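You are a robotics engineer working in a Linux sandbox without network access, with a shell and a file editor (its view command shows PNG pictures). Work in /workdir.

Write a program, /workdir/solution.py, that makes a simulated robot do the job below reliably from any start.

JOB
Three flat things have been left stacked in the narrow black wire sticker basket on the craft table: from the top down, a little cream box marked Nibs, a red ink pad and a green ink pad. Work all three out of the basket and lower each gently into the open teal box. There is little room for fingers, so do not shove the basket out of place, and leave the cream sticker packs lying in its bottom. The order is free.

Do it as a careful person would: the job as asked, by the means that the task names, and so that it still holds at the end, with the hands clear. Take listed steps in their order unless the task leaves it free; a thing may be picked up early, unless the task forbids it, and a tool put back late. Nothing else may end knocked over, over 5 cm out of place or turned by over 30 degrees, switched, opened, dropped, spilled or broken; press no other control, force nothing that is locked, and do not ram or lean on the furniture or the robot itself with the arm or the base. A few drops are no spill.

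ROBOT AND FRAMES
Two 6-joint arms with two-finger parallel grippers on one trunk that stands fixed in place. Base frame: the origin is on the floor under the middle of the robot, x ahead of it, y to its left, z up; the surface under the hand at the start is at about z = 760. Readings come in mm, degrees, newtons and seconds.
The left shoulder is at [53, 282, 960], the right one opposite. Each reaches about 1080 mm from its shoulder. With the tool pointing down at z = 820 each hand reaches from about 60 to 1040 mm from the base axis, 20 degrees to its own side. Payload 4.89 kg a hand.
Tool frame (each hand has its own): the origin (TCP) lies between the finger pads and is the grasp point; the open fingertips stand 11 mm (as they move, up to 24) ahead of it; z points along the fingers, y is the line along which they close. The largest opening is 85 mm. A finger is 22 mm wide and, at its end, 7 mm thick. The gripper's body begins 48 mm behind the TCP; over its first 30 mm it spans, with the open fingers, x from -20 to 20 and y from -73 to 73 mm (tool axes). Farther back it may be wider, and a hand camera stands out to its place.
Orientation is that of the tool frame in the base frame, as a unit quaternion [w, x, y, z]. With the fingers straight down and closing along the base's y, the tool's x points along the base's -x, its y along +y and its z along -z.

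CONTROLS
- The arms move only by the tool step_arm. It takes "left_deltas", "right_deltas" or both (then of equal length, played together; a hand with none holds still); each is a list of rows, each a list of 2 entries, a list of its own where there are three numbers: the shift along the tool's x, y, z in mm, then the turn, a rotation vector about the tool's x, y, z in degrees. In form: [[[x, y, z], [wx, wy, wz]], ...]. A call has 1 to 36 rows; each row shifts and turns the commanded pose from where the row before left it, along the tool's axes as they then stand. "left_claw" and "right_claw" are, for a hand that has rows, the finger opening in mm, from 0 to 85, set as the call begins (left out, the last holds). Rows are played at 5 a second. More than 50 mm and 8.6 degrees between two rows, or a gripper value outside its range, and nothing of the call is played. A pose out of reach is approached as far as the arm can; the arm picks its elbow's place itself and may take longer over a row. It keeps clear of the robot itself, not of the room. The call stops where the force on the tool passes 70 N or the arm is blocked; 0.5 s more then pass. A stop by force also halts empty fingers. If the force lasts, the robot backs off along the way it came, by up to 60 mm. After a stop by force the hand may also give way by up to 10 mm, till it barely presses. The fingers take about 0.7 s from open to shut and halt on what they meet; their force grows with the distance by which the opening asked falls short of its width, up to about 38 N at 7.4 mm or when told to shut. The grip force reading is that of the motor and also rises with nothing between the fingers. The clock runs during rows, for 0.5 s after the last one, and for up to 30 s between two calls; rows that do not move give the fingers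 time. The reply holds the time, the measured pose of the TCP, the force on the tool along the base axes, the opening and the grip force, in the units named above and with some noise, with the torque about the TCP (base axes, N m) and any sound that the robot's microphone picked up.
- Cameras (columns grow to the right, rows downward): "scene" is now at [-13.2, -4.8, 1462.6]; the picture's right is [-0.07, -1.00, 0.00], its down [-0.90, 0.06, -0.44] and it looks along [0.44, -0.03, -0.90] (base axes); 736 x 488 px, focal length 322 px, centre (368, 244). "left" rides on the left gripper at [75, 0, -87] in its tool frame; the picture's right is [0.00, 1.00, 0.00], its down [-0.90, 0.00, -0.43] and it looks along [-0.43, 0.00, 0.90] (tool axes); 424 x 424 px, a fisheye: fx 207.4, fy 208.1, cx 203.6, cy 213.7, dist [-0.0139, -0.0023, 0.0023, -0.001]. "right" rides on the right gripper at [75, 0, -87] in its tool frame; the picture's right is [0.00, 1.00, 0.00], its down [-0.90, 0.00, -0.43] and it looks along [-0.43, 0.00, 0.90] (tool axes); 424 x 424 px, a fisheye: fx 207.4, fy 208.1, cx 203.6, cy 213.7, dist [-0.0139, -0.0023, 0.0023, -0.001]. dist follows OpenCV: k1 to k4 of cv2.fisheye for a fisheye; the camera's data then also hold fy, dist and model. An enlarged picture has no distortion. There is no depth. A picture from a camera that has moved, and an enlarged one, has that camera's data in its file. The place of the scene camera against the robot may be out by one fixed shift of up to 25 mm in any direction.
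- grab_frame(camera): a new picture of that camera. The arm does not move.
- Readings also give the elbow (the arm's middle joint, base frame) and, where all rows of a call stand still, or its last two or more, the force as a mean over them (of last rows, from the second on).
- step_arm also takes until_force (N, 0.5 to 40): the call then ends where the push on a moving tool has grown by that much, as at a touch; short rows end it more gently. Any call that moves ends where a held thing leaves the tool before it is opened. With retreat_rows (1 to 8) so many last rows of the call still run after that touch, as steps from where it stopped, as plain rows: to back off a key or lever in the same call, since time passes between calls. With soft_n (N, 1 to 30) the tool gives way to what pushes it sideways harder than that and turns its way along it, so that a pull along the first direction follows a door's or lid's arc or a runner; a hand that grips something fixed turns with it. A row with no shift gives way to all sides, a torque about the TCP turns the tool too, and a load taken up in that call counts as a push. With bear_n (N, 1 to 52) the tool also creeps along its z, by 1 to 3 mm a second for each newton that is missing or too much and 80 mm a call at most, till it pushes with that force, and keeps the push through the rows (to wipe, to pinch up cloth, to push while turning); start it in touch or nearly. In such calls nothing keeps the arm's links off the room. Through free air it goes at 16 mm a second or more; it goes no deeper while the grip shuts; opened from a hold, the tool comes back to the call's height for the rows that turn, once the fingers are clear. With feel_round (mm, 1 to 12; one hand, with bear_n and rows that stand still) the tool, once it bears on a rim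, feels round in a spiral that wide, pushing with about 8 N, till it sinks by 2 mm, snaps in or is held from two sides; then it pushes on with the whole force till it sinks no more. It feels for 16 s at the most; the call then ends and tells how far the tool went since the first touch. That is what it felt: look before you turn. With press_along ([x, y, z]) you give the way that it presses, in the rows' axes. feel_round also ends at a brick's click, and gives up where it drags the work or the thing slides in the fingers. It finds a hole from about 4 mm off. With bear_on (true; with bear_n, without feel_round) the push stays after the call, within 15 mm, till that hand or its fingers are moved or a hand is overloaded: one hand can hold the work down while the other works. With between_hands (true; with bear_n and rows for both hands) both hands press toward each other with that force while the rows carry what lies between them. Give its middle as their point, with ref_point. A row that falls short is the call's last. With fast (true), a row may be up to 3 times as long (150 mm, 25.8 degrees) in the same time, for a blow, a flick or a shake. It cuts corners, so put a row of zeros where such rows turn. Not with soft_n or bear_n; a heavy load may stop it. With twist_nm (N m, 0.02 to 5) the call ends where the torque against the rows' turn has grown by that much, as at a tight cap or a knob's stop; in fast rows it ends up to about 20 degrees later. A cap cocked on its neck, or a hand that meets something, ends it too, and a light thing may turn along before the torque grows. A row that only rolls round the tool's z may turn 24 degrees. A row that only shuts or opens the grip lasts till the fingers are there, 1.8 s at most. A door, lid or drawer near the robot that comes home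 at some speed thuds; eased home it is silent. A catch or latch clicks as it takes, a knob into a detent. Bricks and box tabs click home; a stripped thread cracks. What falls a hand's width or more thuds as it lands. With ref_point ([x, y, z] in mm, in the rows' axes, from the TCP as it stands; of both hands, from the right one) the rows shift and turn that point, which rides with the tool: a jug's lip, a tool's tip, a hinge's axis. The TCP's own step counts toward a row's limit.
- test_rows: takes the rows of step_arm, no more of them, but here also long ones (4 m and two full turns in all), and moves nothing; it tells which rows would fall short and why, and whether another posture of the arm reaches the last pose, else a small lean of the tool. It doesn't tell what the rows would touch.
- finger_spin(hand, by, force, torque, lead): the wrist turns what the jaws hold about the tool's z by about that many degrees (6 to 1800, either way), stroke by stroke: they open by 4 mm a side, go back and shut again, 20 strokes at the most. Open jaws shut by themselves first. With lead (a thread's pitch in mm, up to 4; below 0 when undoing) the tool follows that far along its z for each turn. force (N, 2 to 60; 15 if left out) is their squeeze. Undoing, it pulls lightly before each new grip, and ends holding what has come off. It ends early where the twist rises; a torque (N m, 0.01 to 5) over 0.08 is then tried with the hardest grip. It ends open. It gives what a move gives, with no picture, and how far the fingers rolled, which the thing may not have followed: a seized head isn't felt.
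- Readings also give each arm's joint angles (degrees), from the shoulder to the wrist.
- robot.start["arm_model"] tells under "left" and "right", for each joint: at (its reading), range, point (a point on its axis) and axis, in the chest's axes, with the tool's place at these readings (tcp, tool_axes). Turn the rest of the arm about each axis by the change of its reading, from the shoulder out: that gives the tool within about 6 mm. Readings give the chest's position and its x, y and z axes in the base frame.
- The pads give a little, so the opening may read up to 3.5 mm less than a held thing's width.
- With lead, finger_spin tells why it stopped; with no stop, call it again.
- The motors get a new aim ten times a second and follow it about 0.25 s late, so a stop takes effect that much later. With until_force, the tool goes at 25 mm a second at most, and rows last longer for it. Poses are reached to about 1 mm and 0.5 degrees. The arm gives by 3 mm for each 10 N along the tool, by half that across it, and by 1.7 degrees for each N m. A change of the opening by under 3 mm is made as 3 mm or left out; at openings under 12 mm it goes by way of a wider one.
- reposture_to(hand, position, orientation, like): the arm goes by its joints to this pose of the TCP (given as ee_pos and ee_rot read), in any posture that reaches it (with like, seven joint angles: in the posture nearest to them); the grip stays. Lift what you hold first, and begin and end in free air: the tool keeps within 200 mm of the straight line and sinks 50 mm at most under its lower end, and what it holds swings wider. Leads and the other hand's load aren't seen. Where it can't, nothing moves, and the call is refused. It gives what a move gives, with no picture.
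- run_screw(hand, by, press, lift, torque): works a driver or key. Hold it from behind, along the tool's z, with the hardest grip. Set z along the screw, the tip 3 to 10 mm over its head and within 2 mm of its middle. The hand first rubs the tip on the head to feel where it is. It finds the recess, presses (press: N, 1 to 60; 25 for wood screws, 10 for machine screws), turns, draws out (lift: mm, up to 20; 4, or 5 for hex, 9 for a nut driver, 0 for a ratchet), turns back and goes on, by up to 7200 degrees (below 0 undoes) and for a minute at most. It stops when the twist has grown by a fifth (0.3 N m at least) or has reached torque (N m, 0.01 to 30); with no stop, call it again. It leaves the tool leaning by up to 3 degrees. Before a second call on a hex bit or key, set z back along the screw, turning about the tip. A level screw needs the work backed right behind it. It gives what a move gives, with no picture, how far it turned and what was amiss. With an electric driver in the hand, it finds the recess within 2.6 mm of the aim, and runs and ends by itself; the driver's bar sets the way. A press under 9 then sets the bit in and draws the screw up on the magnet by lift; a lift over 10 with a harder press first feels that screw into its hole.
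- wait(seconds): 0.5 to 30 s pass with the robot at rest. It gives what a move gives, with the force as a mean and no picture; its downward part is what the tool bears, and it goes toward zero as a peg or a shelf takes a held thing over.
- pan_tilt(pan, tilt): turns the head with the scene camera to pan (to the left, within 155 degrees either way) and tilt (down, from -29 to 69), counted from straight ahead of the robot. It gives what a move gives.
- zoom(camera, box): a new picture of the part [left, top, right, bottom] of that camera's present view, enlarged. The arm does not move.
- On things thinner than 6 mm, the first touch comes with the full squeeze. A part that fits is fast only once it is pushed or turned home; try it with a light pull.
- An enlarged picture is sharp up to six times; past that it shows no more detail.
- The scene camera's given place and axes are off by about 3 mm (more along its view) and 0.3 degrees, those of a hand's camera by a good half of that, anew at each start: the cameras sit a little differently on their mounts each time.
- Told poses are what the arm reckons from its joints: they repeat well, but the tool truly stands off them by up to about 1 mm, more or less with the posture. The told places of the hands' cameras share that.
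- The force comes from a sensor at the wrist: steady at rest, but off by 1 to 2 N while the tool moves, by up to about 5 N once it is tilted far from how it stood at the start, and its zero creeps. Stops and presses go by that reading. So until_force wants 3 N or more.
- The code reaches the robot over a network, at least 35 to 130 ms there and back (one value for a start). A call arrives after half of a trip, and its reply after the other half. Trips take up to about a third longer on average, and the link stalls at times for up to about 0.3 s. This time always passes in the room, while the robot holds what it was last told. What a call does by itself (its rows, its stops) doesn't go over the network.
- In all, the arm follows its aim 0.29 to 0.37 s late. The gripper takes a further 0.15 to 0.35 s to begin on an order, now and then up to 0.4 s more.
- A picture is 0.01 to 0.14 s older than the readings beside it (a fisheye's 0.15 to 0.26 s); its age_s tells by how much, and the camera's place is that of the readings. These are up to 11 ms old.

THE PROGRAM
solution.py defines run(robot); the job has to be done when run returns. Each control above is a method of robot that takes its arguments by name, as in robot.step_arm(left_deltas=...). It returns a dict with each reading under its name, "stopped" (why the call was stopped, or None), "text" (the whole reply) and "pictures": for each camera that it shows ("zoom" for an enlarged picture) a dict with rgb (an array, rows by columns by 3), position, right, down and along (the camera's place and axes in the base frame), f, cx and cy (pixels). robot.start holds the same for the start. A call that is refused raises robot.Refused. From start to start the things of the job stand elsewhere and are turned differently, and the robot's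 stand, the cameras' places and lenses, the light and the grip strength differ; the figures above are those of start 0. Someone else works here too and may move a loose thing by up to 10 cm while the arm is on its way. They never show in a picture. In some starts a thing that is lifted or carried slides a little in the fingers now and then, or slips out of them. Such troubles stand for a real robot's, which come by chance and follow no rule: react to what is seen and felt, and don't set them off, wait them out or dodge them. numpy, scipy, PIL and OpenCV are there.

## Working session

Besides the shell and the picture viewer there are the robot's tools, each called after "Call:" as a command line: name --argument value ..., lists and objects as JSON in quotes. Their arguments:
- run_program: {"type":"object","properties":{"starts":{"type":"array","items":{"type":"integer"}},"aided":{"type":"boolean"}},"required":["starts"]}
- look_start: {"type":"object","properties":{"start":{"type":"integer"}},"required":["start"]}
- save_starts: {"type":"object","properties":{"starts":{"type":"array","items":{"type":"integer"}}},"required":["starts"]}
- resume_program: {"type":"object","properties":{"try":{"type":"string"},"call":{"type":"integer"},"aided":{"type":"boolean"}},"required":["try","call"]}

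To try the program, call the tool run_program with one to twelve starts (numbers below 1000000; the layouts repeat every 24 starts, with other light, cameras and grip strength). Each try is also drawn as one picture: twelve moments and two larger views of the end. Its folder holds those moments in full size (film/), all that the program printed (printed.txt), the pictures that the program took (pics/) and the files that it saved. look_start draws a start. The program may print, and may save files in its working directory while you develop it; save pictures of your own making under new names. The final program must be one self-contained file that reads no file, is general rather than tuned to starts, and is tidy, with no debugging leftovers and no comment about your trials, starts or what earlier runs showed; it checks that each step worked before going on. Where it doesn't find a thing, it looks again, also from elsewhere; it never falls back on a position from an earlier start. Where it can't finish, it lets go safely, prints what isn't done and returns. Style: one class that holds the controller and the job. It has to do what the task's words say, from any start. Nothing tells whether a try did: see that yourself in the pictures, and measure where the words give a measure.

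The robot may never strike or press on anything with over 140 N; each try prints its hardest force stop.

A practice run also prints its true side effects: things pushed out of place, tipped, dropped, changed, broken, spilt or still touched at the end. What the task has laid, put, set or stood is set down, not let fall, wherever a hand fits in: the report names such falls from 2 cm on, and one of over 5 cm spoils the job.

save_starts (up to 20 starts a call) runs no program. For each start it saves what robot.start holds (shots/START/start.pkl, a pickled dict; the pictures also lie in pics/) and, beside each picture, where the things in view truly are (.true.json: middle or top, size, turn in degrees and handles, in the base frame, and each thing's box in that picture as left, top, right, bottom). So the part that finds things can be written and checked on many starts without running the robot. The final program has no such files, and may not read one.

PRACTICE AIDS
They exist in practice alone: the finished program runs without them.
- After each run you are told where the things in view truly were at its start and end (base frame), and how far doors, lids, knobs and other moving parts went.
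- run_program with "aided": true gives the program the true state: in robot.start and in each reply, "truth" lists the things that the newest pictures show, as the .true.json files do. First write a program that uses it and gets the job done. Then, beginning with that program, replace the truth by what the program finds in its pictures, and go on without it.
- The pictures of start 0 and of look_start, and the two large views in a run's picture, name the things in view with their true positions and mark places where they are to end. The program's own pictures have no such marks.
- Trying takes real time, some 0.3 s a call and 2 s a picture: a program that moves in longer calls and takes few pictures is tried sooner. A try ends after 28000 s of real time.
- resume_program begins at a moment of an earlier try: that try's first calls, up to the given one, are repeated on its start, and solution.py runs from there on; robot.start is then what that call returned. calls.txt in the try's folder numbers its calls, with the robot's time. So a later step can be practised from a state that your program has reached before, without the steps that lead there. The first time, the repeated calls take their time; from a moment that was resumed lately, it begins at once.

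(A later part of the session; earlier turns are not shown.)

```bash
cd /workdir; sed -n 660,990p job.py
```

```text
            yaw, lean = self.heading(ahead @ self.bench), self.tilt(frame)
            if lean > MOST_LEAN or frame[:, 2] @ self.bench[:, 0] > 0.3 or not self.reaches(block.centre, frame):
                continue
            askew = self.tilt(frame.T @ block.axes)
            tipped = np.degrees(np.arccos(0.999 * face @ frame[:, 0])) - 90
            slides = [np.linspace(-0.3, 0.3, 7) * length if k != across and length > 20 else (0,)
                      for k, length in enumerate(block.size)]
            for slide, wish in product(product(*slides), (16, 9, 4)):
                point = block.centre + block.axes @ slide
                depth = min(wish, (point[2] - ground - np.abs(frame[2, :2]) @ (11, width / 2)) / frame[2, 2])
                spot = point + (self.tip_reach(width) - depth) * frame[:, 2]
                lacking = needed and max(needed - tipped - (point - block.centre) @ ahead / REACH_PER_DEGREE, 0)
                if depth > 2.5 and ((self.fill(block) - spot) @ frame[:, 2]).max() < 40:
                    cost = (np.linalg.norm((point - block.centre)[:2]) / 20 + abs(yaw) / 120 + lean / 40 + askew / 25
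                            + lacking / 2 - min(depth, 10) - 0.5 * (across == 1))
                    yield cost, Grip(spot, frame, width, width, depth)

    def plan_grip(self, name, shift=0):
        """The merit of the best grip that leaves the fingers room, and that grip or None, were the thing shifted so."""
        walls, others = np.vstack([self.walls(), *self.bumps]) - shift, self.others(name)
        walls = walls[np.linalg.norm((walls - self.seen[name].centre)[:, :2], axis=1) < 200]
        best, choice = HOPELESS, None
        for (cost, grip), spare in product(sorted(self.grips(name), key=SCORE), (10, 7, 4)):
            if 4 - cost > best:
                grip = grip._replace(opening=grip.width + spare)
                room = min(self.clearance(walls, grip), spare / 2, 4)
                if room > 0.5 and room - cost > best:
                    merit = room - cost - 10 * (self.clearance(others, grip) < 1)
                    best, choice = (merit, grip) if merit > best else (best, choice)
        return best, choice

    def plan_shift(self, name, holder):
        """The shift off one of a holder's walls that best gives the fingers room, or else the longest to its middle."""
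        block, home = self.seen[name], self.seen[holder]
        options = []
        for axis, place in product((0, 1), range(-30, 31, 10)):
            way = home.axes[:, axis]
            length = (home.centre - block.centre) @ way + place
            merit, grip = self.plan_grip(name, length * way)
            if grip and self.beyond(home, self.fill(block) + length * way)[:, axis].max() < -4:
                options.append((merit - abs(place) / 40 - abs(length) / 50, length * way))
            elif not place:
                options.append((HOPELESS + abs(length) / 50, length * way))
        return max(options, key=SCORE)[1]

    def carried(self, name, spot, frame):
        """The held thing's pose when the hand has this pose."""
        block, turn = self.seen[name], frame @ self.grip.frame.T
        return Block(spot + turn @ (block.centre - self.grip.spot), turn @ block.axes, block.size)

    def plan_rest(self, name):
        """The hand's pose that lays the held thing in the box, level and well borne, with room for the fingers.

        The thing is to travel end first: if it slips out on the way, it can then be taken by the same two faces.
        """
        box, walls, others = self.seen[BOX], self.walls(), self.others(name)
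        walls = walls[self.beyond(box, walls)[:, :2].max(1) < 5]
        slant = self.slant(self.grip.frame.T @ self.seen[name].axes)
        askew, course = np.linalg.norm(slant), self.turn(self.heading(box.centre - self.seen[BASKET].centre))
        leans = {min(lean, askew) for lean in range(-36 if askew > ON_EDGE else 0, MOST_LEAN, 12)}
        roll = self.posture(self.grip.spot, self.grip.frame)[1]
        options = []
        for lean, yaw, shift in product(leans, range(-180, 180, 15), product(range(-40, 41, 20), repeat=2)):
            centre = self.at(box.centre + box.axes @ (*shift, 0), 0)
            frame = course @ self.turn(yaw) @ self.spin(slant * lean / (askew + 1e-9))
            frame = self.extended(centre - self.carried(name, np.zeros(3), frame).centre, frame)
            if (frame is None or not self.reaches(self.grip.spot, frame)
                    or frame[:, 2] @ self.bench[:, 0] > 0.1 or frame[:, 2] @ course[:, 0] > 0.2):
                continue
            spot = centre - self.carried(name, np.zeros(3), frame).centre
            thing = self.carried(name, spot, frame)
            body = self.fill(thing)
            if self.beyond(box, body)[:, :2].max() > -9:
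                continue
            body = np.vstack([centre, body[::6]])
            below = np.linalg.norm(body[:, None, :2] - others[:, :2], axis=2) < 7
            ground = np.where(below, others[:, 2], 0).max(1, initial=self.bottom(box) + BOX_FLOOR)
            rest = Grip(spot + (ground - body[:, 2]).max() * UP, frame, self.grip.width, self.grip.width + 9)
            tilt, overhang = self.tilt(thing.axes), ground.max() - (ground[0] + ground.mean()) / 2
            cramp = max(3 - self.clearance(walls, rest), -1.5 - self.clearance(others, rest), 0)
            off_course, turning = abs((yaw + 90) % 180 - 90), abs(self.posture(rest.spot, frame)[1] - roll)
            cost = (overhang + (tilt + min(tilt, 10)) / 4 + 10 * (tilt > ON_EDGE) + 3 * cramp + np.hypot(*shift) / 10
                    + off_course / 15 + turning / 200)
            options.append((cost, rest))
        if not options:
            raise RuntimeError("the box is out of reach")
        return min(options, key=SCORE)[1]

    # ---------------------------------------------------------------- handling

    def touch(self, name):
        """Bring the nearly shut fingers down on a thing's middle. Returns the height at which they met it."""
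        block, walls = self.seen[name], self.walls()
        yaws, tip = sorted(range(-150, 181, 30), key=abs), (11, FEELER / 2 + 7, self.tip_reach(FEELER))
        frames = (self.extended(block.centre, self.bench @ self.turn(yaw)) for yaw in yaws)
        feelers = [Grip(block.centre + np.abs(frame[2]) @ tip * UP, frame, 0, FEELER)
                   for frame in frames if frame is not None]
        if not feelers:
            raise RuntimeError("it is out of reach")
        feeler = max(feelers, key=lambda feeler: min(self.clearance(walls, feeler), 5))
        frame, reach = feeler.frame, feeler.spot[2] - block.centre[2]
        self.rise(LOOK_HEIGHT)
        self.move(self.at(block.centre, LOOK_HEIGHT), frame, FEELER)
        self.move(self.at(block.centre, self.skyline() + reach + 12))
        if not self.creep(block.centre + (reach - 2) * UP, force=3, step=3):
            raise RuntimeError("the fingers felt nothing where it was seen")
        return self.reading()[0][2] - reach

    def feel_height(self, name):
        """Correct a level thing's height by touch, so that it, and it alone, can be gripped deeply."""
        block = self.seen[name]
        error = self.touch(name) - self.top(block)
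        self.seen[name] = block._replace(centre=block.centre + error * UP)
        return error

    def nudge(self, name):
        """Press lightly on a thing and draw it a little away from the nearest wall."""
        block, walls = self.seen[name], self.walls()
        gaps = np.linalg.norm(np.maximum(self.beyond(block, walls), 0), axis=1)
        away = self.at(block.centre - walls[gaps < gaps.min() + 8].mean(0), 0)
        self.touch(name)
        position, frame = self.pose()
        self.play([(position, frame, 1)] * 4 + [(position + 14 * away / np.linalg.norm(away), frame, 2)], bear_n=8)
        self.aim = None

    def draw(self, name, holder):
        """Draw a thing off a holder's wall with one fingertip, while the other finger keeps that wall in place."""
        block, walls, shift = self.seen[name], self.walls(), self.plan_shift(name, holder)
        length = np.linalg.norm(shift)
        inward = shift / length
        side = np.copysign(1, inward[1])
        frame = self.spin(np.cross(UP, inward) * DRAWING_LEAN[holder]) @ self.turn(self.heading(side * inward) - 90)

        def pressing(point, opening):
            return Grip(point - frame @ (0, side * (opening / 2 + 7), -self.tip_reach(opening)), frame, 0, opening)

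        face = block.axes[:, np.argmax(np.abs(block.axes[2]))]
        uphill = inward - UP * (inward @ face) / face[2]
        height, extent = (np.min(block.size / 2 / (np.abs(way @ block.axes) + 1e-9)) for way in (UP, uphill))
        starts = (pressing(block.centre + height * UP + along * uphill, opening)
                  for along, opening in product(np.arange(10 - extent, extent, 6), range(70, 12, -2)))
        start = next((start for start in starts if self.clearance(walls, start) > 2), None)
        if start is None:
            raise RuntimeError("there is no room for the fingers")
        self.approach(start)
        if not self.creep(start.spot - 12 * frame[:, 2], force=4) or self.reading()[0][2] > start.spot[2] + 8:
            raise RuntimeError("the fingers did not feel it where it was seen")
        point = self.reading()[0] - pressing(np.zeros(3), start.opening).spot - 1.5 * UP
        for distance in np.linspace(0, length, int(length / 8) + 2):
            opening = min(start.opening + distance / frame[2, 2], WIDE_OPEN)
            if self.play([(pressing(point + distance * inward, opening).spot, frame, 10)], claw=opening):
                break
        self.play([(self.pose()[0] + 30 * frame[:, 2], frame, 15)])

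    def loosen(self, name):
        """Make room for the fingers about a thing."""
        holder = next((holder for holder in WALL if self.inside(name, holder)), None)
        self.bumps.clear()
        if holder:
            self.draw(name, holder)
        else:
            self.nudge(name)

    def approach(self, grip):
        """Bring the hand over everything into line with a grip."""
        height = self.skyline() + 30 + self.tip_reach(grip.opening) + abs(grip.frame[2, 1]) * grip.opening / 2
        self.rise(height)
        self.move(self.in_line(grip.spot, grip.frame, height), grip.frame)
        self.set_opening(grip.opening)

    def pick(self, name, cue, grip):
        """Take hold of a thing, after a last look at whether it is still there."""
        self.approach(grip)
        score, now = self.fit([self.picture()], cue, self.seen[name], "xyw")
        if score < HALF_HIDDEN * ENOUGH[cue] or np.linalg.norm(now.centre - self.seen[name].centre) > 8:
            raise RuntimeError("it is no longer where it was")
        if self.creep(grip.spot, force=5) and np.linalg.norm(self.reading()[0] - grip.spot) > max(grip.depth / 3, 2.5):
            tips = np.array([[0, side * (grip.opening / 2 + 4), 2 - self.tip_reach(grip.opening)] for side in (-1, 1)])
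            self.bumps.append(self.reading()[0] + tips @ grip.frame.T)
            raise RuntimeError("a finger met something on the way down")
        self.grip = grip._replace(spot=self.reading()[0])
        self.set_opening(0)
        if not self.holding():
            self.set_opening(grip.opening)
            raise RuntimeError("the fingers did not close on it")
        self.bumps.clear()

    def convey(self, stops):
        """Move with a thing in the fingers."""
        halted = self.play(stops)
        if halted or not self.holding():
            raise RuntimeError("the hand met something" if halted and self.holding() else "it slipped from the fingers")

    def carry(self, name):
        """Lift the held thing just over the rims, take it across and lower it until it rests in the box."""
        rest = self.plan_rest(name)
        hang = max(grip.spot[2] - self.bottom(self.carried(name, grip.spot, grip.frame)) for grip in (self.grip, rest))
        height = self.skyline(without=name) + max(hang, self.tip_reach(rest.width)) + 16
        lifted = self.at(self.grip.spot, height)
        stops = [(lifted, self.grip.frame, 20), (lifted, rest.frame, 20)]
        for _ in range(4):
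            before = self.seen[BOX].centre
            self.convey(stops + [(self.at(rest.spot, height), rest.frame, 45)])
            if not self.update(self.picture(), BOX):
                self.put_back()
                self.survey(BOX)
                raise RuntimeError("the box is not where it was")
            if np.linalg.norm(self.seen[BOX].centre - before) < 5:
                break
            rest, stops = self.plan_rest(name), []
        self.convey([(rest.spot + 28 * UP, rest.frame, 30)])
        if not self.lower(rest.spot):
            raise RuntimeError("it did not come to rest" if self.holding() else "it slipped from the fingers")
        self.grip = None
        self.set_opening(rest.opening)

    def lower(self, spot):
        """Lower the held thing; a touch that comes early has to be felt twice. Returns whether it is borne."""
        heights = [np.inf, self.pose()[0][2]]
        while heights[-1] > spot[2] + 6 and heights[-2] - heights[-1] > 3:
            if not self.creep(spot - 45 * UP, force=3.5) or not self.holding():
                return False
            heights.append(self.reading()[0][2])
        return True

    def put_back(self):
        """Return whatever is still in the fingers to where it was taken, and get the hand clear."""
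        if self.grip and self.holding():
            self.rise(LOOK_HEIGHT)
            self.move(self.at(self.grip.spot, LOOK_HEIGHT), self.grip.frame)
            self.lower(self.grip.spot)
            self.set_opening(self.grip.opening)
        self.grip = None
        self.rise(LOOK_HEIGHT)

    def slide_box(self, way, length):
        """Draw the box along one of its axes, with the spread fingers against the inside of its wall."""
        box, room = self.seen[BOX], 10
        spot = self.at(box.centre + way * (box.size[0] / 2 - 14 - room), self.top(box) - 15)
        frame = self.extended(spot, self.turn(self.heading(way * np.copysign(1, way @ self.bench[:, 0]))))
        if frame is None:
            raise RuntimeError("the box is out of reach")
        spot += self.tip_reach(WIDE_OPEN) * frame[:, 2]
        self.approach(Grip(spot, frame, 0, WIDE_OPEN))
        if not self.creep(spot, force=3):
            self.creep(spot + (room + length) * way, force=8)
            self.creep(self.pose()[0] - room * way, force=8)

    # ----------------------------------------------------------------- the job

    def covered(self, name):
        """Whether another thing that has yet to be packed lies on this one."""
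        block = self.seen[name]
        loose = [self.seen[other] for other in THINGS if other in self.seen and other not in self.packed]
        above = [other for other in loose if other.centre[2] > block.centre[2] + 8]
        return any(self.beyond(block, self.fill(other))[:, :2].max(1).min() < -5 for other in above)

    def transfer(self, name, insist):
        """Get one thing into the box, starting afresh from what is seen whenever a step fails.

        A thing that has slipped into the box is taken up again and laid down, if the fingers find room.
        """
        spot, laid = self.seen.get(name, self.seen[BASKET]).centre, False
        for attempts_left in range(8, -1, -1):
            fallen = False
            try:
                cue = self.locate(name, spot)
                if cue is None or not attempts_left or self.covered(name):
                    break
                tilt = self.tilt(self.seen[name].axes)
                if laid and tilt < ON_EDGE and self.inside(name, BOX):
                    break
                laid = False
                error = self.feel_height(name) if tilt < 1 else 0
                _, grip = self.plan_grip(name)
                if grip is not None:
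                    self.pick(name, cue, grip)
                    if cue == PRINT:
                        self.camera_shift += error * UP
                        self.set_table(self.table + error)
                    self.carry(name)
                    laid = True
                elif insist or self.inside(name, BOX):
                    self.loosen(name)
                else:
                    break
            except RuntimeError as trouble:
                print(f"{name}: {trouble}; looking again")
                fallen = self.grip and not self.holding()
                self.put_back()
            spot = self.pose()[0]
            if fallen:
                self.knocked += self.box_shift()
        if name in self.seen and self.inside(name, BOX):
            self.packed.append(name)

    def restore_box(self):
        """Slide the box back by as much as falling things have knocked it out of place."""
        for _ in range(4):
            if np.linalg.norm(self.knocked) < 20:
                return
            ways = self.seen[BOX].axes.T[:2]
            way = min((*ways, *-ways), key=lambda way: way @ self.knocked)
            self.slide_box(way, -way @ self.knocked)
            self.knocked += self.box_shift()
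        print(f"The teal box stands {np.linalg.norm(self.knocked):.0f} mm from its place.")

    def run(self):
        try:
            self.change_hands("left")
            self.survey(BOX, BASKET)
            self.take_position()
            self.calibrate()
            for attempt, name in product(range(4), THINGS):
                if name not in self.packed:
                    self.transfer(name, insist=attempt > 0)
            self.restore_box()
            self.rise(LOOK_HEIGHT + 80)
        except (RuntimeError, self.robot.Refused) as trouble:
            print(f"Stopping: {trouble}")
            with suppress(RuntimeError, self.robot.Refused):
                self.put_back()
        missing = [name for name in THINGS if name not in self.packed]
        print("Not in the teal box: " + ", ".join(missing) if missing else "All three things lie in the teal box.")


def run(robot):
    Unpacker(robot).run()
```

```bash
cd /workdir; cp job.py solution.py; cp job.py final_v7.py; python -c "import ast;ast.parse(open('solution.py').read())"; grep -n -i "inject\|truth\|open(" solution.py
```

```text
(no output)
```

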